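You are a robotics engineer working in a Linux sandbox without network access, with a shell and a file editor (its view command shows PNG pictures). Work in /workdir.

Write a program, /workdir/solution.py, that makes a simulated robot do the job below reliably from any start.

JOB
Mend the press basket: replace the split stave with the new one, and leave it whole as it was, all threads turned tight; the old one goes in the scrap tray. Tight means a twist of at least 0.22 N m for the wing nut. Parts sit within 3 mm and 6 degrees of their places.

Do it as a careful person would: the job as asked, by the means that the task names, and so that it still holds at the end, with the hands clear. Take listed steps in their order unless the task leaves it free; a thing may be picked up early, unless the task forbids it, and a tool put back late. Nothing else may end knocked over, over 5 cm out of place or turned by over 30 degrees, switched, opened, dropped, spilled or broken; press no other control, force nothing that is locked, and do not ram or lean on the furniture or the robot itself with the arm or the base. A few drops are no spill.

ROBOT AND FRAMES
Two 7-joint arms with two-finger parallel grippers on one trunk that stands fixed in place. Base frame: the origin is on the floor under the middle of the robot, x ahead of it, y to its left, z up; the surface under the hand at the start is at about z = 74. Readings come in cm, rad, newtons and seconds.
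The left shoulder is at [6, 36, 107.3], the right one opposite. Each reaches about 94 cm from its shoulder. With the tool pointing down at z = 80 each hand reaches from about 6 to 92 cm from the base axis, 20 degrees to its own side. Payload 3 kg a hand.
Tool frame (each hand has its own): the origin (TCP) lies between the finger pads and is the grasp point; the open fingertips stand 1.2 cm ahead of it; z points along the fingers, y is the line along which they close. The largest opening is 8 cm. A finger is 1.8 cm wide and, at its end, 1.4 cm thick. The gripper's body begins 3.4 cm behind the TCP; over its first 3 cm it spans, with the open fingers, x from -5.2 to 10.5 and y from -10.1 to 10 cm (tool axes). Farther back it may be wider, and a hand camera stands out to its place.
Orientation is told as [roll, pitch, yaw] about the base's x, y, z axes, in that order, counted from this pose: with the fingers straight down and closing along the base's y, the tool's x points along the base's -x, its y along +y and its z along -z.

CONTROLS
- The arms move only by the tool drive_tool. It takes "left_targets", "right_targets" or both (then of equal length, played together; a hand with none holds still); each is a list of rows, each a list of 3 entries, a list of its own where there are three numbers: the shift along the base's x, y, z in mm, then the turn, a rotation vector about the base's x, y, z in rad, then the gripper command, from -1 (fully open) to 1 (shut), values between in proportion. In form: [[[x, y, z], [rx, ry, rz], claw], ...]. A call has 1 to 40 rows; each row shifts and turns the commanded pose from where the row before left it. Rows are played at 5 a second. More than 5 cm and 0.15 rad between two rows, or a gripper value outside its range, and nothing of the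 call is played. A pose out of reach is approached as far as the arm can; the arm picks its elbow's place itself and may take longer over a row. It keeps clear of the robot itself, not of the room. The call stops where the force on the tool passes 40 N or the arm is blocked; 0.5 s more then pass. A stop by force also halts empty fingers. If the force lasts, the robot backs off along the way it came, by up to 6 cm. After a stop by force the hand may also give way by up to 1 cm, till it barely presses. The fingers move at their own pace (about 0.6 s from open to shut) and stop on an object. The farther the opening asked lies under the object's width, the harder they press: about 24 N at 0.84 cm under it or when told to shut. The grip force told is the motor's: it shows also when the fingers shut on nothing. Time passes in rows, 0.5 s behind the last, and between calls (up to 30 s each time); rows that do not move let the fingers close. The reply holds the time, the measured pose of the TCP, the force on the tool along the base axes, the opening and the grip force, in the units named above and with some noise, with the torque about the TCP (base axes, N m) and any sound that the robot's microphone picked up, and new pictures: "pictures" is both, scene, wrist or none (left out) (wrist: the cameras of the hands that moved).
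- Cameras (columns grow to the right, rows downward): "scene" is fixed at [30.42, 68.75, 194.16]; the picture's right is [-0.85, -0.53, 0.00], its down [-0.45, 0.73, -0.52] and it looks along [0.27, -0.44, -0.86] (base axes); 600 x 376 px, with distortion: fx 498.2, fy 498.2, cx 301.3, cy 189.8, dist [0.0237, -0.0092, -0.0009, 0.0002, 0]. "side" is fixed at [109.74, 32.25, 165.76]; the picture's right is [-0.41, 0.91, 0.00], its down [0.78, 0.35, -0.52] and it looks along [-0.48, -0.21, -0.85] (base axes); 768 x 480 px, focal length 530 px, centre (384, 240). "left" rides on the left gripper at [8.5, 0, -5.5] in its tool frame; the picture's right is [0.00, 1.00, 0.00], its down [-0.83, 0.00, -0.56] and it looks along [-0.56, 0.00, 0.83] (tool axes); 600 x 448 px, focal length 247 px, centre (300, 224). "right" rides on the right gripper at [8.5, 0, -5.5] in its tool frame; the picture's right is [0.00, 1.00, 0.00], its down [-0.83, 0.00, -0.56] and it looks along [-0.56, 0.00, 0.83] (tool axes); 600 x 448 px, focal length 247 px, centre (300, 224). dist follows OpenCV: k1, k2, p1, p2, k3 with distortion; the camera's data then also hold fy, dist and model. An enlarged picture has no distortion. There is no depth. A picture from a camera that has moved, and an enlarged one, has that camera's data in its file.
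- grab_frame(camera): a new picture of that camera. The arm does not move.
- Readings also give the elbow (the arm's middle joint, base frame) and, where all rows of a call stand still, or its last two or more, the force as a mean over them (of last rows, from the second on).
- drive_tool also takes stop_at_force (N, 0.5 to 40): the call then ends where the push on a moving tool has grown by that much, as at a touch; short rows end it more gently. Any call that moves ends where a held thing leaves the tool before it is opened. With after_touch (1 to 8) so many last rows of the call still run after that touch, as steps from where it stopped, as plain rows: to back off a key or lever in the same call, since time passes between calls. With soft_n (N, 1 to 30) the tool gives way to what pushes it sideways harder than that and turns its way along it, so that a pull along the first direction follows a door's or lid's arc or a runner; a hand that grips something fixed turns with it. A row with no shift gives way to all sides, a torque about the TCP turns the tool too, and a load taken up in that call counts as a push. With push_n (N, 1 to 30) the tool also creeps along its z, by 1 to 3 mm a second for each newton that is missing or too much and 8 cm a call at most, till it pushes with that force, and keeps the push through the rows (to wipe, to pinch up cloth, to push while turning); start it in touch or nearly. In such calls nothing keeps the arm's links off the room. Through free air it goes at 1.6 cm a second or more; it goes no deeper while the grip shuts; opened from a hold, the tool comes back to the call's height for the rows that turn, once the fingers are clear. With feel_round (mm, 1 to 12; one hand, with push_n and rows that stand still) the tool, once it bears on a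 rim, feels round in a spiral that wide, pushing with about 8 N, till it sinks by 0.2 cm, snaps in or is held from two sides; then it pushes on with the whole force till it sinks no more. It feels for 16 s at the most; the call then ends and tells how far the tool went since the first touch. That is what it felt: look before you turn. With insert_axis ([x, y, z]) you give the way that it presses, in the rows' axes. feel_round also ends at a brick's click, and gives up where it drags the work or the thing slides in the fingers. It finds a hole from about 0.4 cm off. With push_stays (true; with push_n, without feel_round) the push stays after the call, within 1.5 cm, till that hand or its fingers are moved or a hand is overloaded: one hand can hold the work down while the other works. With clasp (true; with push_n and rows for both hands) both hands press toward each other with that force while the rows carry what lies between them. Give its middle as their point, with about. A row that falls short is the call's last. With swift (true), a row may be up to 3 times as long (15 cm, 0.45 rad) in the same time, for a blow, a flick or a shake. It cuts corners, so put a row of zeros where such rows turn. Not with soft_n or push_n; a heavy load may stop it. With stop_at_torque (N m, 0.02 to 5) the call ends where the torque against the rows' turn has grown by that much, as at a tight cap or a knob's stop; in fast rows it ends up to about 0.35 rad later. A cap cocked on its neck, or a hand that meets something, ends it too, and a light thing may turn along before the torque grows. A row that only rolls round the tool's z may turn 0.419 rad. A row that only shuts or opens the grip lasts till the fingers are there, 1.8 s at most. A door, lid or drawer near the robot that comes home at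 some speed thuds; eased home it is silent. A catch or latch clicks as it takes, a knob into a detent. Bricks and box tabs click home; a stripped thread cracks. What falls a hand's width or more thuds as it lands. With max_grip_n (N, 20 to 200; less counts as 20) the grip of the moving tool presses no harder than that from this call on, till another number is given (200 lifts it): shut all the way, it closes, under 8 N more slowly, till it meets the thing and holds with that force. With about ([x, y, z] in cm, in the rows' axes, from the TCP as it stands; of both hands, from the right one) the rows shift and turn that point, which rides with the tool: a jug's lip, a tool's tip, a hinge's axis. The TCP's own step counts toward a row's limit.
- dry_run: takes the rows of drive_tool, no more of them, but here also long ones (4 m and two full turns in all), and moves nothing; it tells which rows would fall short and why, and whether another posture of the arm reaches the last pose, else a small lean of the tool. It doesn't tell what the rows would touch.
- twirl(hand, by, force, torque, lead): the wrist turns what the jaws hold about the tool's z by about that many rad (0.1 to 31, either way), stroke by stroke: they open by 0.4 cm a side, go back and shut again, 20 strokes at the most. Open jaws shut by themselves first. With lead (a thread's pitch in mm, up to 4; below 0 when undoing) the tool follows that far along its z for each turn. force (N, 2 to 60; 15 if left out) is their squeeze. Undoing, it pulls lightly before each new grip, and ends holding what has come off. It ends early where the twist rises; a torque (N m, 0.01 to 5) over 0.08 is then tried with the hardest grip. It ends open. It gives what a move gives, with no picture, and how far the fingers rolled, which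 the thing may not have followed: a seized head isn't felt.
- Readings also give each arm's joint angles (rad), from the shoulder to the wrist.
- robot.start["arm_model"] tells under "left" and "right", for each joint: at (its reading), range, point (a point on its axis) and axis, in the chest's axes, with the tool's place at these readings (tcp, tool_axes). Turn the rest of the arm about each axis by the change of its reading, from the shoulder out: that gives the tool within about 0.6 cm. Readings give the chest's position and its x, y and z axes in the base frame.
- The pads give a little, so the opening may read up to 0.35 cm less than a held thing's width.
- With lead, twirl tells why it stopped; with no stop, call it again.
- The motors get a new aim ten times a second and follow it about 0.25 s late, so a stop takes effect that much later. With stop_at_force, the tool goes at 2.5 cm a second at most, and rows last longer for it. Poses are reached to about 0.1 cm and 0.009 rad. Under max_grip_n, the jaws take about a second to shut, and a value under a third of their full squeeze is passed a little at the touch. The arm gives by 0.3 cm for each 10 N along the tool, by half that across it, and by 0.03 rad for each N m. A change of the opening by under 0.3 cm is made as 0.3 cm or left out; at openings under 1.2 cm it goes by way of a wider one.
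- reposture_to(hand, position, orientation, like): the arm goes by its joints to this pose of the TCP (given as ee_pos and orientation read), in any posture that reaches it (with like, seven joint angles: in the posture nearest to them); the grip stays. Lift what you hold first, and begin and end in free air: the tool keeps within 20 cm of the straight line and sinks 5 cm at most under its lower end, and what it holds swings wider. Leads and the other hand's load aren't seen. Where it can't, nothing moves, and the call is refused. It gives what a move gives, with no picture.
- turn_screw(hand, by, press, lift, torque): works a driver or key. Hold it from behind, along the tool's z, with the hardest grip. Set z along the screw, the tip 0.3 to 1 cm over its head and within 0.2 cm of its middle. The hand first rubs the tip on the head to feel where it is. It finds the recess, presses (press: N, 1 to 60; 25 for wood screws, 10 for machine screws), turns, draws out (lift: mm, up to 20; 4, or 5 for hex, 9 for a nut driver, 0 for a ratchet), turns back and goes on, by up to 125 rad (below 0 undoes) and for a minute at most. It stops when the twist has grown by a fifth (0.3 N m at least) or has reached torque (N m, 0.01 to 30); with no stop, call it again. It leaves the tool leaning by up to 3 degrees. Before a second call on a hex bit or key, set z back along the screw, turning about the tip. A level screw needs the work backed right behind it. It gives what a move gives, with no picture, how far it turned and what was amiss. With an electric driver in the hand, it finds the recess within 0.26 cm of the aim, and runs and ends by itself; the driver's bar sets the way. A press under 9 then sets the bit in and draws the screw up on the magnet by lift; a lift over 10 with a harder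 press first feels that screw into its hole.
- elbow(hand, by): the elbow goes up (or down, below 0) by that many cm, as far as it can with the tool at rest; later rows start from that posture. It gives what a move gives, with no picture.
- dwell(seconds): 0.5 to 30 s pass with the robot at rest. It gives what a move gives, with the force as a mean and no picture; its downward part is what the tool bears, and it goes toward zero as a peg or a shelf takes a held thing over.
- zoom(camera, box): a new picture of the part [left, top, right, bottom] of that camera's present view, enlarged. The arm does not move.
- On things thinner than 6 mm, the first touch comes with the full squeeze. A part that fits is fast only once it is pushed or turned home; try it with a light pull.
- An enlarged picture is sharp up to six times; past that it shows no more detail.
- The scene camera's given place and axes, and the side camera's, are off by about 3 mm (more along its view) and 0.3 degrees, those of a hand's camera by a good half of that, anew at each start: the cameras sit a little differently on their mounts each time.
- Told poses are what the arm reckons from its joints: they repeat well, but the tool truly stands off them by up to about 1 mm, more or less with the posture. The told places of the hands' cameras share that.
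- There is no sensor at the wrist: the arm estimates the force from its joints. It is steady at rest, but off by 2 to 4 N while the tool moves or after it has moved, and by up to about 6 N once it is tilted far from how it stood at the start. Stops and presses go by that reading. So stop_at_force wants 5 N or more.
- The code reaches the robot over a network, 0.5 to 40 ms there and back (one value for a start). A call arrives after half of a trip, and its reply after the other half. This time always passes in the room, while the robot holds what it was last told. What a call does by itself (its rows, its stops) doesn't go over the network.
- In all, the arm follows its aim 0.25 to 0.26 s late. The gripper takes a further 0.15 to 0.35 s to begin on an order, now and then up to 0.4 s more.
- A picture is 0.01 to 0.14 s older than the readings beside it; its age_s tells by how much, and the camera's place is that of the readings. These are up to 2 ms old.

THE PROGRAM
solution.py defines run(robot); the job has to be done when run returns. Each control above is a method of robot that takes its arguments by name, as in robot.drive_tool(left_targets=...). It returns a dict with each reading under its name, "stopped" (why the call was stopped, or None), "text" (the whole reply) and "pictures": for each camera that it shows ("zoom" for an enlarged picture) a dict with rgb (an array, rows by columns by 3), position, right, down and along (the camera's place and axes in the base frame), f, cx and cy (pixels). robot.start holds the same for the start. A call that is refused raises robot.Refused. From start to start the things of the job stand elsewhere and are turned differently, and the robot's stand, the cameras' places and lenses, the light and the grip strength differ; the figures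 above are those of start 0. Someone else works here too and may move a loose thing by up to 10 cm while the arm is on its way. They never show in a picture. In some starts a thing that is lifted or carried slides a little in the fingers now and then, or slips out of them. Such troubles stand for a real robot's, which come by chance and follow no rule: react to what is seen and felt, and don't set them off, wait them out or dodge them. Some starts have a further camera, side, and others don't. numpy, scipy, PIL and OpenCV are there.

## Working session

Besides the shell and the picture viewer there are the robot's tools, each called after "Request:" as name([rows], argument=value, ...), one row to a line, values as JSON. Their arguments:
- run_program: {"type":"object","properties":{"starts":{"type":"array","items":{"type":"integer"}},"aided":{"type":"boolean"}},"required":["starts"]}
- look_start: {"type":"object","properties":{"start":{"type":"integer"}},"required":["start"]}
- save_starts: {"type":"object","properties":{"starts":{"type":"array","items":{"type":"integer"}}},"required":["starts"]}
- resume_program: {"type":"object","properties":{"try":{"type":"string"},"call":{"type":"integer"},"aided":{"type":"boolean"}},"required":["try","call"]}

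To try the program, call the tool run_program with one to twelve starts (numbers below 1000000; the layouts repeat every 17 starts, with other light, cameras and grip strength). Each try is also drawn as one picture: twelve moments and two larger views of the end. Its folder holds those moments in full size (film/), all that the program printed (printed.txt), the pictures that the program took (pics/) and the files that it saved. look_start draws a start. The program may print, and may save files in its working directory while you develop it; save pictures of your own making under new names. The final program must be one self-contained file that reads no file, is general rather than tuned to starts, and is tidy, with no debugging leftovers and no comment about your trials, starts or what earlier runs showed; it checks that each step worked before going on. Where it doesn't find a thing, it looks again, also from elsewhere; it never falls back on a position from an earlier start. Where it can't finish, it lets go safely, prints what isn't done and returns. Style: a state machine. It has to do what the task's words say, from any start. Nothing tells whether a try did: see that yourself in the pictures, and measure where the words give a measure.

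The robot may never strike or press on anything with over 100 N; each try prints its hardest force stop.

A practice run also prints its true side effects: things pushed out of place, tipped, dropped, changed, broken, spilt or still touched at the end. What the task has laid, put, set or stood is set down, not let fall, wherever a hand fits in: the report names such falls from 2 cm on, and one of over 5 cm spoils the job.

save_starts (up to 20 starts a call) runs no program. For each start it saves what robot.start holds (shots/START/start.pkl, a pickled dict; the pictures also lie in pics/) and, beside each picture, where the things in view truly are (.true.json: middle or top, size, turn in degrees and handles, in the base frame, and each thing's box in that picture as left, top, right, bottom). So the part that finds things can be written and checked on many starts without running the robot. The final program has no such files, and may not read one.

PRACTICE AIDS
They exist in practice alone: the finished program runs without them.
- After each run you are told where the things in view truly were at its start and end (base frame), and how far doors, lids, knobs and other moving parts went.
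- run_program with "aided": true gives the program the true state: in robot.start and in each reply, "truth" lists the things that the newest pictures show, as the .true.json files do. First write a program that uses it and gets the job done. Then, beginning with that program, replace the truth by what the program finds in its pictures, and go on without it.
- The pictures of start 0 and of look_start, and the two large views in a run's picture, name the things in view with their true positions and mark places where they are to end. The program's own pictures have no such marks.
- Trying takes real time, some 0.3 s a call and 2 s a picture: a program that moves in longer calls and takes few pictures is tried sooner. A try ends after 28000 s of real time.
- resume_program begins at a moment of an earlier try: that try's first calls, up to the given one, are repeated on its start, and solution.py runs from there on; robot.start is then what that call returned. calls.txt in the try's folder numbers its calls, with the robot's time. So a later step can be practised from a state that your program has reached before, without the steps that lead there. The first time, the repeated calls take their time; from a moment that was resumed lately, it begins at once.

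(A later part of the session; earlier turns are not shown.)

Request:
run_program(starts=[136,137,138,139,140,141,142,143,144,145,146,147])

```text
start 136: the program ran to its end; ended at 693 s after 312 calls; force stops 0; side effects: none; picture: runs/020_start136/film.png
truly, at the start (base frame, cm): juice pan middle [69.5, 13.2, 80.4], turned -108.0 degrees; new stave middle [62.4, 36.3, 79.8], turned -88.0 degrees; stave middle [63.9, 11.5, 80.0], turned -72.0 degrees; stave middle [66.0, 8.6, 80.0], turned -36.0 degrees; stave middle [69.4, 7.4, 80.0], turned 0.0 degrees; stave middle [72.9, 8.5, 80.0], turned 36.0 degrees; stave middle [75.0, 11.4, 80.0], turned 72.0 degrees; stave middle [75.0, 15.0, 80.0], turned 108.0 degrees; stave middle [72.9, 17.9, 80.0], turned 144.0 degrees; stave middle [69.5, 19.0, 80.0], turned 180.0 degrees; stave middle [66.1, 17.9, 80.0], turned -144.0 degrees; top hoop middle [69.5, 13.2, 84.6], turned -108.0 degrees; wing nut middle [72.2, 21.4, 86.6], turned -108.0 degrees; wing nut middle [66.8, 5.1, 86.6], turned -108.0 degrees; split stave middle [64.0, 15.1, 80.0], turned -108.0 degrees; basket scrap top [68.7, -14.2, 74.4], turned -53.0 degrees
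truly, at the end (base frame, cm): juice pan middle [69.2, 13.3, 80.4], turned -108.0 degrees; new stave middle [63.7, 15.1, 80.0], turned -109.0 degrees; stave middle [63.7, 11.5, 80.0], turned -72.0 degrees; stave middle [65.8, 8.6, 80.0], turned -37.0 degrees; stave middle [69.2, 7.5, 80.0], turned 0.0 degrees; stave middle [72.6, 8.6, 80.0], turned 36.0 degrees; stave middle [74.7, 11.5, 80.0], turned 72.0 degrees; stave middle [74.7, 15.0, 80.0], turned 108.0 degrees; stave middle [72.7, 18.0, 80.0], turned 144.0 degrees; stave middle [69.3, 19.1, 80.0], turned 180.0 degrees; stave middle [65.9, 18.0, 80.0], turned -144.0 degrees; top hoop middle [69.2, 13.3, 84.6], turned -108.0 degrees; wing nut middle [71.9, 21.4, 86.6], turned -140.0 degrees; wing nut middle [66.5, 5.1, 86.6], turned -137.0 degrees; split stave middle [67.9, -15.0, 75.7], turned -140.0 degrees; basket scrap top [68.7, -14.2, 74.4], turned -53.0 degrees

start 137: the program ran to its end; ended at 692 s after 314 calls; force stops 0; side effects: none; picture: runs/020_start137/film.png
truly, at the start (base frame, cm): juice pan middle [43.8, 2.7, 80.4], turned -64.0 degrees; new stave middle [53.0, 23.0, 79.8], turned -101.0 degrees; stave middle [41.0, -2.4, 80.0], turned -28.0 degrees; stave middle [44.6, -3.1, 80.0], turned 8.0 degrees; stave middle [47.8, -1.5, 80.0], turned 44.0 degrees; stave middle [49.5, 1.6, 80.0], turned 80.0 degrees; stave middle [49.0, 5.2, 80.0], turned 116.0 degrees; stave middle [46.5, 7.8, 80.0], turned 152.0 degrees; stave middle [43.0, 8.4, 80.0], turned -172.0 degrees; stave middle [39.8, 6.9, 80.0], turned -136.0 degrees; stave middle [38.1, 3.7, 80.0], turned -100.0 degrees; top hoop middle [43.8, 2.7, 84.6], turned -64.0 degrees; wing nut middle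 [40.1, 10.5, 86.6], turned -64.0 degrees; wing nut middle [47.5, -5.1, 86.6], turned -64.0 degrees; split stave middle [38.6, 0.2, 80.0], turned -64.0 degrees; basket scrap top [64.7, -25.3, 74.4], turned -91.0 degrees
truly, at the end (base frame, cm): juice pan middle [43.8, 2.8, 80.4], turned -65.0 degrees; new stave middle [38.5, 0.3, 80.0], turned -64.0 degrees; stave middle [41.0, -2.3, 80.0], turned -29.0 degrees; stave middle [44.5, -3.0, 80.0], turned 7.0 degrees; stave middle [47.8, -1.4, 80.0], turned 43.0 degrees; stave middle [49.5, 1.7, 80.0], turned 79.0 degrees; stave middle [49.0, 5.3, 80.0], turned 115.0 degrees; stave middle [46.6, 7.9, 80.0], turned 151.0 degrees; stave middle [43.0, 8.5, 80.0], turned -173.0 degrees; stave middle [39.8, 7.0, 80.0], turned -137.0 degrees; stave middle [38.1, 3.9, 80.0], turned -101.0 degrees; top hoop middle [43.7, 2.7, 84.6], turned -65.0 degrees; wing nut middle [40.1, 10.5, 86.6], turned 85.0 degrees; wing nut middle [47.5, -5.0, 86.6], turned 87.0 degrees; split stave middle [64.7, -23.8, 75.7], turned 92.0 degrees; basket scrap top [64.7, -25.3, 74.4], turned -91.0 degrees

start 138: the program ran to its end; ended at 699 s after 315 calls; force stops 0; side effects: none; picture: runs/020_start138/film.png
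truly, at the start (base frame, cm): juice pan middle [65.0, 11.4, 80.4], turned -48.0 degrees; new stave middle [48.9, 36.1, 79.8], turned -99.0 degrees; stave middle [63.8, 5.8, 80.0], turned -12.0 degrees; stave middle [67.4, 6.2, 80.0], turned 24.0 degrees; stave middle [70.1, 8.6, 80.0], turned 60.0 degrees; stave middle [70.8, 12.1, 80.0], turned 96.0 degrees; stave middle [69.3, 15.3, 80.0], turned 132.0 degrees; stave middle [66.2, 17.1, 80.0], turned 168.0 degrees; stave middle [62.6, 16.7, 80.0], turned -156.0 degrees; stave middle [60.0, 14.3, 80.0], turned -120.0 degrees; stave middle [59.3, 10.8, 80.0], turned -84.0 degrees; top hoop middle [65.0, 11.4, 84.6], turned -48.0 degrees; wing nut middle [59.2, 17.8, 86.6], turned -48.0 degrees; wing nut middle [70.8, 5.1, 86.6], turned -48.0 degrees; split stave middle [60.7, 7.5, 80.0], turned -48.0 degrees; basket scrap top [64.2, -16.3, 74.4], turned -86.0 degrees
truly, at the end (base frame, cm): juice pan middle [64.9, 11.4, 80.4], turned -48.0 degrees; new stave middle [60.6, 7.6, 80.0], turned -48.0 degrees; stave middle [63.7, 5.8, 80.0], turned -12.0 degrees; stave middle [67.3, 6.1, 80.0], turned 24.0 degrees; stave middle [69.9, 8.5, 80.0], turned 60.0 degrees; stave middle [70.7, 12.0, 80.0], turned 96.0 degrees; stave middle [69.3, 15.3, 80.0], turned 132.0 degrees; stave middle [66.2, 17.1, 80.0], turned 168.0 degrees; stave middle [62.6, 16.7, 80.0], turned -156.0 degrees; stave middle [59.9, 14.4, 80.0], turned -120.0 degrees; stave middle [59.2, 10.9, 80.0], turned -84.0 degrees; top hoop middle [65.0, 11.4, 84.6], turned -48.0 degrees; wing nut middle [59.2, 17.9, 86.6], turned 103.0 degrees; wing nut middle [70.7, 5.0, 86.6], turned 112.0 degrees; split stave middle [64.3, -17.6, 75.7], turned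 -91.0 degrees; basket scrap top [64.2, -16.3, 74.4], turned -86.0 degrees

start 139: the program ran to its end; ended at 992 s after 448 calls; force stops 0; side effects: none; picture: runs/020_start139/film.png
truly, at the start (base frame, cm): juice pan middle [67.6, 12.5, 80.4], turned -94.0 degrees; new stave middle [66.6, 33.2, 79.8], turned -87.0 degrees; stave middle [62.7, 9.5, 80.0], turned -58.0 degrees; stave middle [65.4, 7.2, 80.0], turned -22.0 degrees; stave middle [69.0, 6.9, 80.0], turned 14.0 degrees; stave middle [72.0, 8.8, 80.0], turned 50.0 degrees; stave middle [73.4, 12.1, 80.0], turned 86.0 degrees; stave middle [72.5, 15.6, 80.0], turned 122.0 degrees; stave middle [69.8, 17.9, 80.0], turned 158.0 degrees; stave middle [66.2, 18.2, 80.0], turned -166.0 degrees; stave middle [63.2, 16.3, 80.0], turned -130.0 degrees; top hoop middle [67.6, 12.5, 84.6], turned -94.0 degrees; wing nut middle [68.3, 21.1, 86.6], turned -94.0 degrees; wing nut middle [66.9, 4.0, 86.6], turned -94.0 degrees; split stave middle [61.8, 13.0, 80.0], turned -94.0 degrees; basket scrap top [76.4, -13.1, 74.4], turned -100.0 degrees
truly, at the end (base frame, cm): juice pan middle [67.6, 12.6, 80.4], turned -94.0 degrees; new stave middle [61.8, 13.0, 80.0], turned -94.0 degrees; stave middle [62.6, 9.5, 80.0], turned -58.0 degrees; stave middle [65.4, 7.2, 80.0], turned -22.0 degrees; stave middle [69.0, 7.0, 80.0], turned 14.0 degrees; stave middle [72.0, 8.8, 80.0], turned 50.0 degrees; stave middle [73.4, 12.2, 80.0], turned 86.0 degrees; stave middle [72.5, 15.6, 80.0], turned 122.0 degrees; stave middle [69.8, 18.0, 80.0], turned 158.0 degrees; stave middle [66.2, 18.2, 80.0], turned -166.0 degrees; stave middle [63.1, 16.3, 80.0], turned -130.0 degrees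; top hoop middle [67.6, 12.6, 84.6], turned -94.0 degrees; wing nut middle [68.2, 21.2, 86.6], turned 58.0 degrees; wing nut middle [66.9, 4.0, 86.6], turned 64.0 degrees; split stave middle [74.7, -14.4, 75.7], turned -163.0 degrees; basket scrap top [76.4, -13.1, 74.4], turned -100.0 degrees
seat_hoop: the hoop slipped out of the fingers
perch_nut: the wing nut slipped out of the fingers
perch_nut: no hand could get at the wing nut
perch_nut: the wing nut slipped out of the fingers

start 140: the program ran to its end; ended at 740 s after 329 calls; force stops 0; side effects: none; picture: runs/020_start140/film.png
truly, at the start (base frame, cm): juice pan middle [78.7, 18.0, 80.4], turned -76.0 degrees; new stave middle [82.4, 39.5, 79.8], turned -87.0 degrees; stave middle [74.9, 13.6, 80.0], turned -40.0 degrees; stave middle [78.2, 12.2, 80.0], turned -4.0 degrees; stave middle [81.7, 13.0, 80.0], turned 32.0 degrees; stave middle [84.1, 15.8, 80.0], turned 68.0 degrees; stave middle [84.3, 19.4, 80.0], turned 104.0 degrees; stave middle [82.4, 22.4, 80.0], turned 140.0 degrees; stave middle [79.1, 23.8, 80.0], turned 176.0 degrees; stave middle [75.6, 22.9, 80.0], turned -148.0 degrees; stave middle [73.3, 20.2, 80.0], turned -112.0 degrees; top hoop middle [78.7, 18.0, 84.6], turned -76.0 degrees; wing nut middle [76.7, 26.3, 86.6], turned -76.0 degrees; wing nut middle [80.7, 9.6, 86.6], turned -76.0 degrees; split stave middle [73.1, 16.6, 80.0], turned -76.0 degrees; basket scrap top [78.8, -11.0, 74.4], turned -57.0 degrees
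truly, at the end (base frame, cm): juice pan middle [78.7, 18.0, 80.4], turned -76.0 degrees; new stave middle [73.1, 16.6, 80.0], turned -76.0 degrees; stave middle [75.0, 13.6, 80.0], turned -40.0 degrees; stave middle [78.3, 12.2, 80.0], turned -4.0 degrees; stave middle [81.8, 13.1, 80.0], turned 32.0 degrees; stave middle [84.1, 15.8, 80.0], turned 68.0 degrees; stave middle [84.4, 19.4, 80.0], turned 104.0 degrees; stave middle [82.5, 22.4, 80.0], turned 140.0 degrees; stave middle [79.2, 23.8, 80.0], turned 176.0 degrees; stave middle [75.7, 22.9, 80.0], turned -148.0 degrees; stave middle [73.4, 20.2, 80.0], turned -112.0 degrees; top hoop middle [78.7, 18.0, 84.6], turned -76.0 degrees; wing nut middle [76.7, 26.4, 86.6], turned -106.0 degrees; wing nut middle [80.7, 9.6, 86.6], turned -106.0 degrees; split stave middle [78.2, -9.8, 75.7], turned 118.0 degrees; basket scrap top [78.8, -11.0, 74.4], turned -57.0 degrees
seat_hoop: the hoop slipped out of the fingers

start 141: the program ran to its end; ended at 792 s after 356 calls; force stops 0; side effects: none; picture: runs/020_start141/film.png
truly, at the start (base frame, cm): juice pan middle [72.2, 3.3, 80.4], turned -121.0 degrees; new stave middle [52.3, 20.8, 79.8], turned -88.0 degrees; stave middle [66.4, 2.8, 80.0], turned -85.0 degrees; stave middle [67.8, -0.5, 80.0], turned -49.0 degrees; stave middle [70.9, -2.3, 80.0], turned -13.0 degrees; stave middle [74.4, -2.0, 80.0], turned 23.0 degrees; stave middle [77.2, 0.3, 80.0], turned 59.0 degrees; stave middle [78.0, 3.8, 80.0], turned 95.0 degrees; stave middle [76.6, 7.1, 80.0], turned 131.0 degrees; stave middle [73.5, 9.0, 80.0], turned 167.0 degrees; stave middle [69.9, 8.7, 80.0], turned -157.0 degrees; top hoop middle [72.2, 3.3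, 84.6], turned -121.0 degrees; wing nut middle [76.6, 10.7, 86.6], turned -121.0 degrees; wing nut middle [67.8, -4.1, 86.6], turned -121.0 degrees; split stave middle [67.2, 6.3, 80.0], turned -121.0 degrees; basket scrap top [67.5, -25.9, 74.4], turned -105.0 degrees
truly, at the end (base frame, cm): juice pan middle [72.2, 3.3, 80.4], turned -120.0 degrees; new stave middle [67.2, 6.2, 80.0], turned -120.0 degrees; stave middle [66.4, 2.8, 80.0], turned -84.0 degrees; stave middle [67.8, -0.5, 80.0], turned -48.0 degrees; stave middle [70.9, -2.3, 80.0], turned -12.0 degrees; stave middle [74.5, -2.0, 80.0], turned 24.0 degrees; stave middle [77.2, 0.4, 80.0], turned 60.0 degrees; stave middle [77.9, 3.9, 80.0], turned 96.0 degrees; stave middle [76.5, 7.2, 80.0], turned 132.0 degrees; stave middle [73.4, 9.0, 80.0], turned 168.0 degrees; stave middle [69.8, 8.7, 80.0], turned -156.0 degrees; top hoop middle [72.2, 3.3, 84.6], turned -120.0 degrees; wing nut middle [76.5, 10.8, 86.6], turned 26.0 degrees; wing nut middle [67.8, -4.1, 86.6], turned -145.0 degrees; split stave middle [67.7, -25.8, 75.7], turned -31.0 degrees; basket scrap top [67.5, -25.9, 74.4], turned -105.0 degrees
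park_nut: the wing nut slipped out of the fingers
perch_nut: the wing nut slipped out of the fingers

start 142: the program ran to its end; ended at 842 s after 374 calls; force stops 0; side effects: none; picture: runs/020_start142/film.png
truly, at the start (base frame, cm): juice pan middle [74.3, -4.2, 80.4], turned -119.0 degrees; new stave middle [73.8, 20.8, 79.8], turned -50.0 degrees; stave middle [68.6, -4.9, 80.0], turned -83.0 degrees; stave middle [70.1, -8.1, 80.0], turned -47.0 degrees; stave middle [73.2, -9.9, 80.0], turned -11.0 degrees; stave middle [76.8, -9.4, 80.0], turned 25.0 degrees; stave middle [79.4, -7.0, 80.0], turned 61.0 degrees; stave middle [80.1, -3.4, 80.0], turned 97.0 degrees; stave middle [78.6, -0.2, 80.0], turned 133.0 degrees; stave middle [75.4, 1.5, 80.0], turned 169.0 degrees; stave middle [71.9, 1.1, 80.0], turned -155.0 degrees; top hoop middle [74.3, -4.2, 84.6], turned -119.0 degrees; wing nut middle [78.5, 3.4, 86.6], turned -119.0 degrees; wing nut middle [70.2, -11.7, 86.6], turned -119.0 degrees; split stave middle [69.3, -1.4, 80.0], turned -119.0 degrees; basket scrap top [79.6, -34.4, 74.4], turned -117.0 degrees
truly, at the end (base frame, cm): juice pan middle [74.4, -4.1, 80.4], turned -119.0 degrees; new stave middle [69.2, -1.3, 80.0], turned -119.0 degrees; stave middle [68.6, -4.8, 80.0], turned -83.0 degrees; stave middle [70.1, -8.1, 80.0], turned -47.0 degrees; stave middle [73.3, -9.8, 80.0], turned -11.0 degrees; stave middle [76.8, -9.3, 80.0], turned 25.0 degrees; stave middle [79.4, -6.9, 80.0], turned 61.0 degrees; stave middle [80.1, -3.4, 80.0], turned 97.0 degrees; stave middle [78.6, -0.1, 80.0], turned 133.0 degrees; stave middle [75.4, 1.6, 80.0], turned 169.0 degrees; stave middle [71.9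, 1.2, 80.0], turned -155.0 degrees; top hoop middle [74.4, -4.1, 84.6], turned -119.0 degrees; wing nut middle [78.5, 3.5, 86.6], turned -146.0 degrees; wing nut middle [70.2, -11.6, 86.6], turned -148.0 degrees; split stave middle [77.7, -35.1, 75.7], turned -173.0 degrees; basket scrap top [79.6, -34.4, 74.4], turned -117.0 degrees
park_nut: the wing nut slipped out of the fingers

start 143: the program ran to its end; ended at 742 s after 330 calls; force stops 0; side effects: none; picture: runs/020_start143/film.png
truly, at the start (base frame, cm): juice pan middle [62.0, 10.2, 80.4], turned -95.0 degrees; new stave middle [45.6, 29.3, 79.8], turned -81.0 degrees; stave middle [57.0, 7.2, 80.0], turned -59.0 degrees; stave middle [59.7, 4.8, 80.0], turned -23.0 degrees; stave middle [63.3, 4.5, 80.0], turned 13.0 degrees; stave middle [66.3, 6.3, 80.0], turned 49.0 degrees; stave middle [67.8, 9.6, 80.0], turned 85.0 degrees; stave middle [67.0, 13.1, 80.0], turned 121.0 degrees; stave middle [64.3, 15.5, 80.0], turned 157.0 degrees; stave middle [60.7, 15.8, 80.0], turned -167.0 degrees; stave middle [57.6, 14.0, 80.0], turned -131.0 degrees; top hoop middle [62.0, 10.2, 84.6], turned -95.0 degrees; wing nut middle [62.8, 18.7, 86.6], turned -95.0 degrees; wing nut middle [61.2, 1.6, 86.6], turned -95.0 degrees; split stave middle [56.2, 10.7, 80.0], turned -95.0 degrees; basket scrap top [60.6, -19.7, 74.4], turned -94.0 degrees
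truly, at the end (base frame, cm): juice pan middle [61.9, 10.4, 80.4], turned -94.0 degrees; new stave middle [56.1, 10.7, 80.0], turned -94.0 degrees; stave middle [57.0, 7.3, 80.0], turned -58.0 degrees; stave middle [59.8, 5.0, 80.0], turned -22.0 degrees; stave middle [63.4, 4.8, 80.0], turned 14.0 degrees; stave middle [66.4, 6.7, 80.0], turned 50.0 degrees; stave middle [67.7, 10.0, 80.0], turned 86.0 degrees; stave middle [66.8, 13.5, 80.0], turned 122.0 degrees; stave middle [64.1, 15.8, 80.0], turned 158.0 degrees; stave middle [60.5, 16.0, 80.0], turned -166.0 degrees; stave middle [57.5, 14.1, 80.0], turned -130.0 degrees; top hoop middle [62.0, 10.3, 84.6], turned -94.0 degrees; wing nut middle [62.5, 19.0, 86.6], turned 65.0 degrees; wing nut middle [61.4, 1.8, 86.6], turned 59.0 degrees; split stave middle [60.7, -19.7, 75.7], turned 73.0 degrees; basket scrap top [60.6, -19.7, 74.4], turned -94.0 degrees
seat_hoop: the fingers met something on the way to the hoop

start 144: the program ran to its end; ended at 702 s after 309 calls; force stops 0; side effects: none; picture: runs/020_start144/film.png
truly, at the start (base frame, cm): juice pan middle [70.9, 18.2, 80.4], turned -79.0 degrees; new stave middle [62.7, 37.9, 79.8], turned -61.0 degrees; stave middle [67.0, 13.9, 80.0], turned -43.0 degrees; stave middle [70.2, 12.4, 80.0], turned -7.0 degrees; stave middle [73.8, 13.1, 80.0], turned 29.0 degrees; stave middle [76.2, 15.7, 80.0], turned 65.0 degrees; stave middle [76.6, 19.3, 80.0], turned 101.0 degrees; stave middle [74.9, 22.4, 80.0], turned 137.0 degrees; stave middle [71.6, 23.9, 80.0], turned 173.0 degrees; stave middle [68.1, 23.2, 80.0], turned -151.0 degrees; stave middle [65.7, 20.6, 80.0], turned -115.0 degrees; top hoop middle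 [70.9, 18.2, 84.6], turned -79.0 degrees; wing nut middle [69.3, 26.6, 86.6], turned -79.0 degrees; wing nut middle [72.6, 9.7, 86.6], turned -79.0 degrees; split stave middle [65.2, 17.1, 80.0], turned -79.0 degrees; basket scrap top [75.9, -16.8, 74.4], turned -100.0 degrees
truly, at the end (base frame, cm): juice pan middle [70.8, 18.2, 80.4], turned -79.0 degrees; new stave middle [65.2, 17.0, 80.0], turned -79.0 degrees; stave middle [66.9, 13.9, 80.0], turned -43.0 degrees; stave middle [70.2, 12.4, 80.0], turned -7.0 degrees; stave middle [73.7, 13.1, 80.0], turned 29.0 degrees; stave middle [76.1, 15.8, 80.0], turned 65.0 degrees; stave middle [76.5, 19.3, 80.0], turned 101.0 degrees; stave middle [74.8, 22.4, 80.0], turned 137.0 degrees; stave middle [71.5, 23.9, 80.0], turned 173.0 degrees; stave middle [68.0, 23.2, 80.0], turned -151.0 degrees; stave middle [65.6, 20.6, 80.0], turned -115.0 degrees; top hoop middle [70.8, 18.2, 84.6], turned -79.0 degrees; wing nut middle [69.1, 26.6, 86.6], turned 72.0 degrees; wing nut middle [72.5, 9.7, 86.6], turned -108.0 degrees; split stave middle [76.5, -15.6, 75.7], turned 46.0 degrees; basket scrap top [75.9, -16.8, 74.4], turned -100.0 degrees

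start 145: the program ran to its end; ended at 712 s after 314 calls; force stops 0; side effects: none; picture: runs/020_start145/film.png
truly, at the start (base frame, cm): juice pan middle [65.9, 4.9, 80.4], turned -83.0 degrees; new stave middle [64.2, 22.9, 79.8], turned -113.0 degrees; stave middle [61.6, 1.0, 80.0], turned -47.0 degrees; stave middle [64.8, -0.8, 80.0], turned -11.0 degrees; stave middle [68.3, -0.4, 80.0], turned 25.0 degrees; stave middle [71.0, 2.1, 80.0], turned 61.0 degrees; stave middle [71.7, 5.6, 80.0], turned 97.0 degrees; stave middle [70.2, 8.8, 80.0], turned 133.0 degrees; stave middle [67.0, 10.6, 80.0], turned 169.0 degrees; stave middle [63.5, 10.2, 80.0], turned -155.0 degrees; stave middle [60.8, 7.7, 80.0], turned -119.0 degrees; top hoop middle [65.9, 4.9, 84.6], turned -83.0 degrees; wing nut middle [64.9, 13.4, 86.6], turned -83.0 degrees; wing nut middle [66.9, -3.7, 86.6], turned -83.0 degrees; split stave middle [60.1, 4.2, 80.0], turned -83.0 degrees; basket scrap top [66.4, -27.3, 74.4], turned -71.0 degrees
truly, at the end (base frame, cm): juice pan middle [65.9, 5.0, 80.4], turned -82.0 degrees; new stave middle [60.2, 4.2, 80.0], turned -83.0 degrees; stave middle [61.7, 1.0, 80.0], turned -46.0 degrees; stave middle [64.9, -0.7, 80.0], turned -10.0 degrees; stave middle [68.4, -0.2, 80.0], turned 26.0 degrees; stave middle [71.0, 2.3, 80.0], turned 62.0 degrees; stave middle [71.7, 5.8, 80.0], turned 98.0 degrees; stave middle [70.1, 9.0, 80.0], turned 134.0 degrees; stave middle [67.0, 10.7, 80.0], turned 170.0 degrees; stave middle [63.4, 10.2, 80.0], turned -154.0 degrees; stave middle [60.8, 7.8, 80.0], turned -118.0 degrees; top hoop middle [66.0, 5.0, 84.6], turned -82.0 degrees; wing nut middle [64.8, 13.5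, 86.6], turned 64.0 degrees; wing nut middle [67.1, -3.5, 86.6], turned 71.0 degrees; split stave middle [67.1, -28.8, 75.7], turned -59.0 degrees; basket scrap top [66.4, -27.3, 74.4], turned -71.0 degrees

start 146: the program ran to its end; ended at 691 s after 315 calls; force stops 0; side effects: none; picture: runs/020_start146/film.png
truly, at the start (base frame, cm): juice pan middle [69.7, 1.0, 80.4], turned -93.0 degrees; new stave middle [66.7, 26.9, 79.8], turned -114.0 degrees; stave middle [64.9, -2.1, 80.0], turned -57.0 degrees; stave middle [67.7, -4.4, 80.0], turned -21.0 degrees; stave middle [71.2, -4.6, 80.0], turned 15.0 degrees; stave middle [74.2, -2.6, 80.0], turned 51.0 degrees; stave middle [75.5, 0.7, 80.0], turned 87.0 degrees; stave middle [74.6, 4.2, 80.0], turned 123.0 degrees; stave middle [71.8, 6.4, 80.0], turned 159.0 degrees; stave middle [68.2, 6.6, 80.0], turned -165.0 degrees; stave middle [65.2, 4.7, 80.0], turned -129.0 degrees; top hoop middle [69.7, 1.0, 84.6], turned -93.0 degrees; wing nut middle [70.2, 9.6, 86.6], turned -93.0 degrees; wing nut middle [69.3, -7.6, 86.6], turned -93.0 degrees; split stave middle [63.9, 1.3, 80.0], turned -93.0 degrees; basket scrap top [74.9, -25.6, 74.4], turned -119.0 degrees
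truly, at the end (base frame, cm): juice pan middle [69.6, 1.1, 80.4], turned -92.0 degrees; new stave middle [63.7, 1.3, 80.0], turned -92.0 degrees; stave middle [64.7, -2.1, 80.0], turned -56.0 degrees; stave middle [67.5, -4.3, 80.0], turned -20.0 degrees; stave middle [71.1, -4.5, 80.0], turned 16.0 degrees; stave middle [74.1, -2.5, 80.0], turned 52.0 degrees; stave middle [74.4, 4.3, 80.0], turned 124.0 degrees; stave middle [71.6, 6.5, 80.0], turned 160.0 degrees; stave middle [68.0, 6.7, 80.0], turned -164.0 degrees; stave middle [65.0, 4.7, 80.0], turned -128.0 degrees; top hoop middle [69.6, 1.1, 84.6], turned -92.0 degrees; wing nut middle [69.9, 9.7, 86.6], turned 58.0 degrees; wing nut middle [69.2, -7.5, 86.6], turned 60.0 degrees; split stave middle [76.3, -26.1, 75.7], turned -42.0 degrees; basket scrap top [74.9, -25.6, 74.4], turned -119.0 degrees

start 147: the program ran to its end; ended at 701 s after 312 calls; force stops 0; side effects: none; picture: runs/020_start147/film.png
truly, at the start (base frame, cm): juice pan middle [60.1, 5.7, 80.4], turned -91.0 degrees; new stave middle [49.5, 26.4, 79.8], turned -59.0 degrees; stave middle [55.4, 2.3, 80.0], turned -55.0 degrees; stave middle [58.2, 0.2, 80.0], turned -19.0 degrees; stave middle [61.8, 0.1, 80.0], turned 17.0 degrees; stave middle [64.7, 2.1, 80.0], turned 53.0 degrees; stave middle [65.9, 5.5, 80.0], turned 89.0 degrees; stave middle [64.9, 9.0, 80.0], turned 125.0 degrees; stave middle [62.0, 11.1, 80.0], turned 161.0 degrees; stave middle [58.5, 11.2, 80.0], turned -163.0 degrees; stave middle [55.5, 9.2, 80.0], turned -127.0 degrees; top hoop middle [60.1, 5.7, 84.6], turned -91.0 degrees; wing nut middle [60.3, 14.2, 86.6], turned -91.0 degrees; wing nut middle [59.9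, -2.9, 86.6], turned -91.0 degrees; split stave middle [54.3, 5.8, 80.0], turned -91.0 degrees; basket scrap top [73.3, -26.8, 74.4], turned -98.0 degrees
truly, at the end (base frame, cm): juice pan middle [60.1, 5.7, 80.4], turned -91.0 degrees; new stave middle [54.3, 5.7, 80.0], turned -90.0 degrees; stave middle [55.4, 2.4, 80.0], turned -55.0 degrees; stave middle [58.3, 0.2, 80.0], turned -19.0 degrees; stave middle [64.8, 2.3, 80.0], turned 53.0 degrees; stave middle [62.0, 11.2, 80.0], turned 161.0 degrees; stave middle [58.4, 11.3, 80.0], turned -163.0 degrees; stave middle [55.5, 9.2, 80.0], turned -127.0 degrees; top hoop middle [60.2, 5.7, 84.6], turned -91.0 degrees; wing nut middle [60.2, 14.3, 86.6], turned 59.0 degrees; wing nut middle [60.0, -2.9, 86.6], turned 60.0 degrees; split stave middle [73.8, -25.3, 75.7], turned 64.0 degrees; basket scrap top [73.3, -26.8, 74.4], turned -98.0 degrees
```

```bash
cd /workdir && cat dev/lg.sh && grep -n "slipped\|no hand\|met something" runs/020_start139/log.txt runs/020_start143/log.txt runs/020_start142/log.txt runs/020_start141/log.txt runs/020_start140/log.txt | cut -c1-200; wc -l runs/020_start139/log.txt; cat runs/020_start139/printed.txt | head
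```

```text
#!/bin/sh
# lg.sh run range : log without truth lists
sed -e "s/ \[('.*$//" -e 's/stopped in row \([0-9]*\) ([a-z]* hand): the \([a-z]*\) .*/STOP r\1 \2/' -e "s/'stop_at_//" /workdir/runs/$1/log.txt | sed -n "$2" | cut -c1-${W:-170}
runs/020_start139/log.txt:326:!! seat_hoop the hoop slipped out of the fingers
runs/020_start139/log.txt:498:!! perch_nut the wing nut slipped out of the fingers
runs/020_start139/log.txt:552:!! choose_grip no hand could get at the wing nut
runs/020_start139/log.txt:553:!! pick_up no hand could get at the wing nut
runs/020_start139/log.txt:554:!! perch_nut no hand could get at the wing nut
runs/020_start139/log.txt:642:!! perch_nut the wing nut slipped out of the fingers
runs/020_start143/log.txt:320:!! pick_up the fingers met something on the way to the hoop
runs/020_start143/log.txt:321:!! seat_hoop the fingers met something on the way to the hoop
runs/020_start142/log.txt:90:!! park the wing nut slipped out of the fingers
runs/020_start142/log.txt:91:!! park_nut the wing nut slipped out of the fingers
runs/020_start141/log.txt:156:!! park the wing nut slipped out of the fingers
runs/020_start141/log.txt:157:!! park_nut the wing nut slipped out of the fingers
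runs/020_start141/log.txt:418:!! pick_up the wing nut slipped out of the fingers
runs/020_start141/log.txt:419:!! perch_nut the wing nut slipped out of the fingers
runs/020_start140/log.txt:363:!! pick_up the hoop slipped out of the fingers
runs/020_start140/log.txt:364:!! seat_hoop the hoop slipped out of the fingers
866 runs/020_start139/log.txt
seat_hoop: the hoop slipped out of the fingers
perch_nut: the wing nut slipped out of the fingers
perch_nut: no hand could get at the wing nut
perch_nut: the wing nut slipped out of the fingers
```

```bash
cd /workdir && cat src/65_handling.py
```

```text
# --------------------------------------------------------------------------------------
# Picking up and setting down, with the grip chosen to suit how a part lies
# --------------------------------------------------------------------------------------
def lowest_of_hand(tool, opening):
    return tool(hand_shape(round(opening, 1)).edges.point)[:, 2].min()


def ease_from_above(arm, tool):
    return min(arm.ease(tool), arm.ease(tool.shifted(CLEAR * Z)))


class Handler(Bench):
    def reachable(self, arm, tool, opening, solids, margin=0.08):
        """Whether the hand has room to come down to this pose and to leave it again."""
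        return all(self.clearance(arm, tool.shifted(up * rising(tool)), opening, solids) > margin
                   for up in (0, 2.5, 5, 9))

    def grips_in_place(self, part):
        """The part's grips that come from above as it lies, drawn up as far as the table asks: (cost, grip)."""
        for rank, grip in enumerate(part.grips):
            tool, opening = part.pose * grip.tool, opening_for(grip.width)
            if slant(tool) > 0.9:
                continue
            least = max(0, self.level + 0.1 - lowest_of_hand(tool, opening))
            cost = slant(tool) ** 2 + 0.02 * min(rank, 16)
            if grip.usual and not least:
                yield cost, grip
            for lift in () if grip.usual else np.arange(least, 1.0, 0.35):
                in_part = part.pose.inverse() * tool.shifted(lift * Z)
                ends = [(rest_cost, rest * in_part) for rest_cost, rest in part.rests]
                onward = min([rest_cost + slant(end) ** 2 for rest_cost, end in ends
                              if slant(end) < 1.1 and lowest_of_hand(end, opening) > 0.08], default=20)
                yield cost + 3 + 1.5 * lift - least + onward, grip._replace(tool=in_part)

    def choose_grip(self, part, places):
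        """The best (arm, grip) for the part as it lies and for bringing it to the first place, or else to another."""
        options = []
        dice = np.random.default_rng(part.misses)
        for (cost, grip), arm in product(self.grips_in_place(part), self.arms):
            tool = part.pose * grip.tool
            ease = ease_from_above(arm, tool)
            if ease > 0:
                eases = [min(arm.ease(place * grip.tool), 2 if k else 4) for k, place in enumerate(places)]
                onward = max(eases, default=4)
                effort = 0.2 * (4 - min(ease, max(onward, 0))) + 2 * (onward < 0) + 0.05 * abs(arm.wrist_turn(tool))
                variety = dice.random() * min(part.misses, 2)
                options.append((cost + effort + 0.3 * (arm is not self.arm) + variety, arm, grip))
        solids = [thing.solid() for thing in self.things()]
        for _, arm, grip in sorted(options, key=lambda option: option[0]):
            if self.reachable(arm, part.pose * grip.tool, opening_for(grip.width), solids):
                return arm, grip
        if part.astray:
            self.drag_clear(part)
        part.astray = True
        raise Trouble(f"no hand could get at the {part.name}")

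    def pulls(self, part, solids):
        """The shifts over the table that run a part into nothing; those that bring it most into the open come first."""
        points = part.pose(part.shape.edges.point)

        def gap(shift):
            return min(solid.distance(points + shift).min() for solid in solids)

        def openness(shift):
            cells = self.cells(points + shift)
            return min(gap(shift), self.room.to_clutter[cells].min(), self.room.to_edge[cells].min() - 3)

        pulls = [far * flat(k * PI / 12) for far in (4, 8) for k in range(24)]
        pulls = [pull for pull in pulls if min(gap(share * pull) for share in (0.2, 0.5, 1)) > min(gap(0), 0) - 0.15]
        return sorted((pull for pull in pulls if openness(pull) > 0), key=openness, reverse=True)

    def strokes(self, part, solids):
        """Ways (the fingertips' start, their shift) to draw a part along by its top or to push it from behind."""
        top = max((point for point in part.centre + np.arange(0, 5, 0.1)[:, None] * Z if part.solid().contains(point)),
                  key=lambda point: point[2], default=part.centre)
        pulls, pushes = self.pulls(part, solids), []
        for pull in pulls:
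            back = ((part.centre - part.pose(part.shape.edges.point)) @ unit(pull)).max() + 2
            behind = at_height(part.centre - back * unit(pull), self.level + 0.7)
            if min(solid.distance(behind) for solid in solids) > 1.1:
                pushes.append((behind, pull + unit(pull)))
        draws = [(top + 0.4 * Z, pull) for pull in pulls[:2]]
        return pushes[:4] + draws if (part.misses + part.tall) % 2 == 0 else draws + pushes[:4]

    def drag_clear(self, part):
        """Moves a part that no hand can grip into the open, with the tips of the shut fingers."""
        solids = [thing.solid() for thing in self.things(but=part)]
        pitches = (0, 0.3, -0.3, 0.55, -0.55, 0.8, -0.8, 1.0, -1.0)
        turns = [pointing(k * PI / 6, pitch) for pitch in pitches for k in range(12)]
        arms = sorted(self.arms, key=lambda arm: length(part.centre - arm.shoulder))
        for (tip, shift), margin, R, arm in product(self.strokes(part, solids), (0.8, 0.08), turns, arms):
            tool = Pose(tip - FINGER_TIP * R[:, 2], R)
            if all(ease_from_above(arm, end) > 1 and self.reachable(arm, end, 0, solids, margin)
                   for end in (tool, tool.shifted(shift))):
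                self.put_to_work(arm).jaws(0)
                self.go(tool.shifted(4 * Z))
                floor = tool.shifted((self.level + 0.3 - lowest_of_hand(tool, 0)) * Z)
                if arm.move(floor, 0.4).play(stop_at_force=6):
                    arm.step(-0.25 * Z).play()
                arm.step(shift, pace=0.5).play(stop_at_force=10)
                part.pose = part.pose.shifted(at_height(arm.pose.p - tool.p, 0))
                return

    def approach(self, part, places):
        """Brings the hand that suits best over the part; gives the grip."""
        arm, grip = self.choose_grip(part, places)
        self.put_to_work(arm)
        tool = part.pose * grip.tool
        self.go(tool.shifted((3 + part.span / 5) * rising(tool)))
        return grip

    def still_there(self, part):
        """Measures a part that should stand upright under the hand; tells whether it does."""
        view = self.arm.look(part.centre, part.span)
        blockers = [other.solid() for other in self.things(but=part)]
        fit = fit_shape([view], part.shape, part.pose, (1.0, 1.0, 0.02, 0.02, 0.02, 0.3), 0.8, blockers)
        if merit(fit) < 0.55 or fit.pose.tilt > 0.12:
            return False
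        part.pose = fit_shape([view], part.shape, fit.pose, (0.5, 0.5, 0.01, 0.01, 0.01, 0.2), 0.3, blockers).pose
        return True

    def take(self, part, grip):
        """Grips the part where it is and eases it up."""
        arm, tool, seat = self.arm, part.pose * grip.tool, self.mounted.get(part)
        grazing = lowest_of_hand(tool, opening_for(grip.width)) < self.level + 0.15
        arm.pinch(tool, grip.width, part.name, grazing=grazing)
        arm.carry(part, grip)
        if seat:
            self.unmount(part)
        if arm.step(2.6 * rising(tool), pace=0.4).play(stop_at_force=12):
            arm.move(tool, 0.4).play(stop_at_force=8)
            arm.part_with(astray=not seat)
            if seat:
                self.mount(part, seat)
            raise Trouble(f"the {part.name} sticks")

    def pick_up(self, part, places=()):
        """Picks up a loose part, wherever it has got to."""
        try:
            if not part.astray:
                grip = self.approach(part, places)
                part.astray = not self.still_there(part)
            if part.astray:
                self.search_loose(part)
                grip = self.approach(part, places)
            self.take(part, grip)
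        except Trouble:
            part.misses += 1
            raise
        part.misses = 0
        self.arm.step(2 * Z, pace=2).rest().play()
        self.arm.check_hold()

    def choose_place(self, frame, rests, yaws):
        """The best pose in which the hand can set its load down at the frame's origin, or None."""
        arm, options = self.arm, []
        for cost, rest in rests:
            for yaw in yaws:
                place = frame * upright((0, 0, 0), yaw) * rest
                tool = arm.tool_for(place).shifted(0.3 * Z)
                ease = ease_from_above(arm, tool)
                if ease > 0 and lowest_of_hand(tool, arm.width + 1.6) > frame.p[2]:
                    top_away = place.R[:, 2] @ flat(arm.heading(place.p))
                    swing = abs(arm.wrist_turn(tool) - arm.wrist_turn(arm.goal))
                    effort = slant(tool) ** 2 + 0.1 * (swing - min(ease, 8)) + 0.4 * top_away
                    options.append((cost + effort, place, tool))
        solids = [thing.solid() for thing in self.things(but=arm.load)]
        return next((place for _, place, tool in sorted(options, key=lambda option: option[0])
                     if self.reachable(arm, tool, arm.width + 1.6, solids)), None)

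    def set_down(self, place):
        arm, part = self.arm, self.arm.load
        self.go(arm.tool_for(place).shifted(4 * Z))
        arm.check_hold()
        if abs(arm.lower(place)) > 0.6:
            raise Trouble(f"the {part.name} did not come down where it should")
        arm.release()
        if part.tall and place.R[2, 2] < -0.5:
            part.pose = part.pose * END_OVER_END
        part.astray = part.pose.tilt > 0.6
        if not part.astray:
            part.pose = upright(at_height(part.pose.p, self.level), part.pose.yaw)

    def park(self, for_both=False):
        """Sets the load down, upright if the grip allows, on a free spot in reach of this arm or of both."""
        part = self.arm.load
        spot = self.free_spot(part, for_both)
        as_taken = (20, part.shape.resting(turn_vector(part.pose.R)))
        try:
            place = self.choose_place(spot, part.rests + [as_taken], np.arange(24) * STEP)
            if not place:
                raise Trouble(f"there is no way to set the {part.name} down")
            self.set_down(place)
        except Trouble:
            if self.holds(part):
                self.taken_spots.append(spot.p)
            raise

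    def holds(self, part):
        return self.arm is not None and self.arm.load is part

    def put_aside(self, part):
        """Leaves the part on a free spot of the table."""
        if not self.holds(part):
            self.pick_up(part)
        self.park()

    def can_fit(self, place):
        """Whether the hand holds its load the usual way and can bring it to the place."""
        arm = self.arm
        tool = arm.tool_for(arm.place_for(place))
        return arm.grip.usual and slant(tool) < 0.15 and arm.ease(tool) > -0.4

    def fetch(self, part, place):
        """Gets the part into a hand that can fit it at the place, taking it anew as often as needed."""
        places = [place, place * HALF_TURN]
        for _ in range(5):
            if not self.holds(part):
                self.pick_up(part, places)
            arm = self.arm
            if self.can_fit(place):
                return arm
            self.park(for_both=arm.ease(Pose(place.p, arm.facing(place.p, 0).R)) < 1)
        raise Trouble(f"the {part.name} could not be taken the right way")
```

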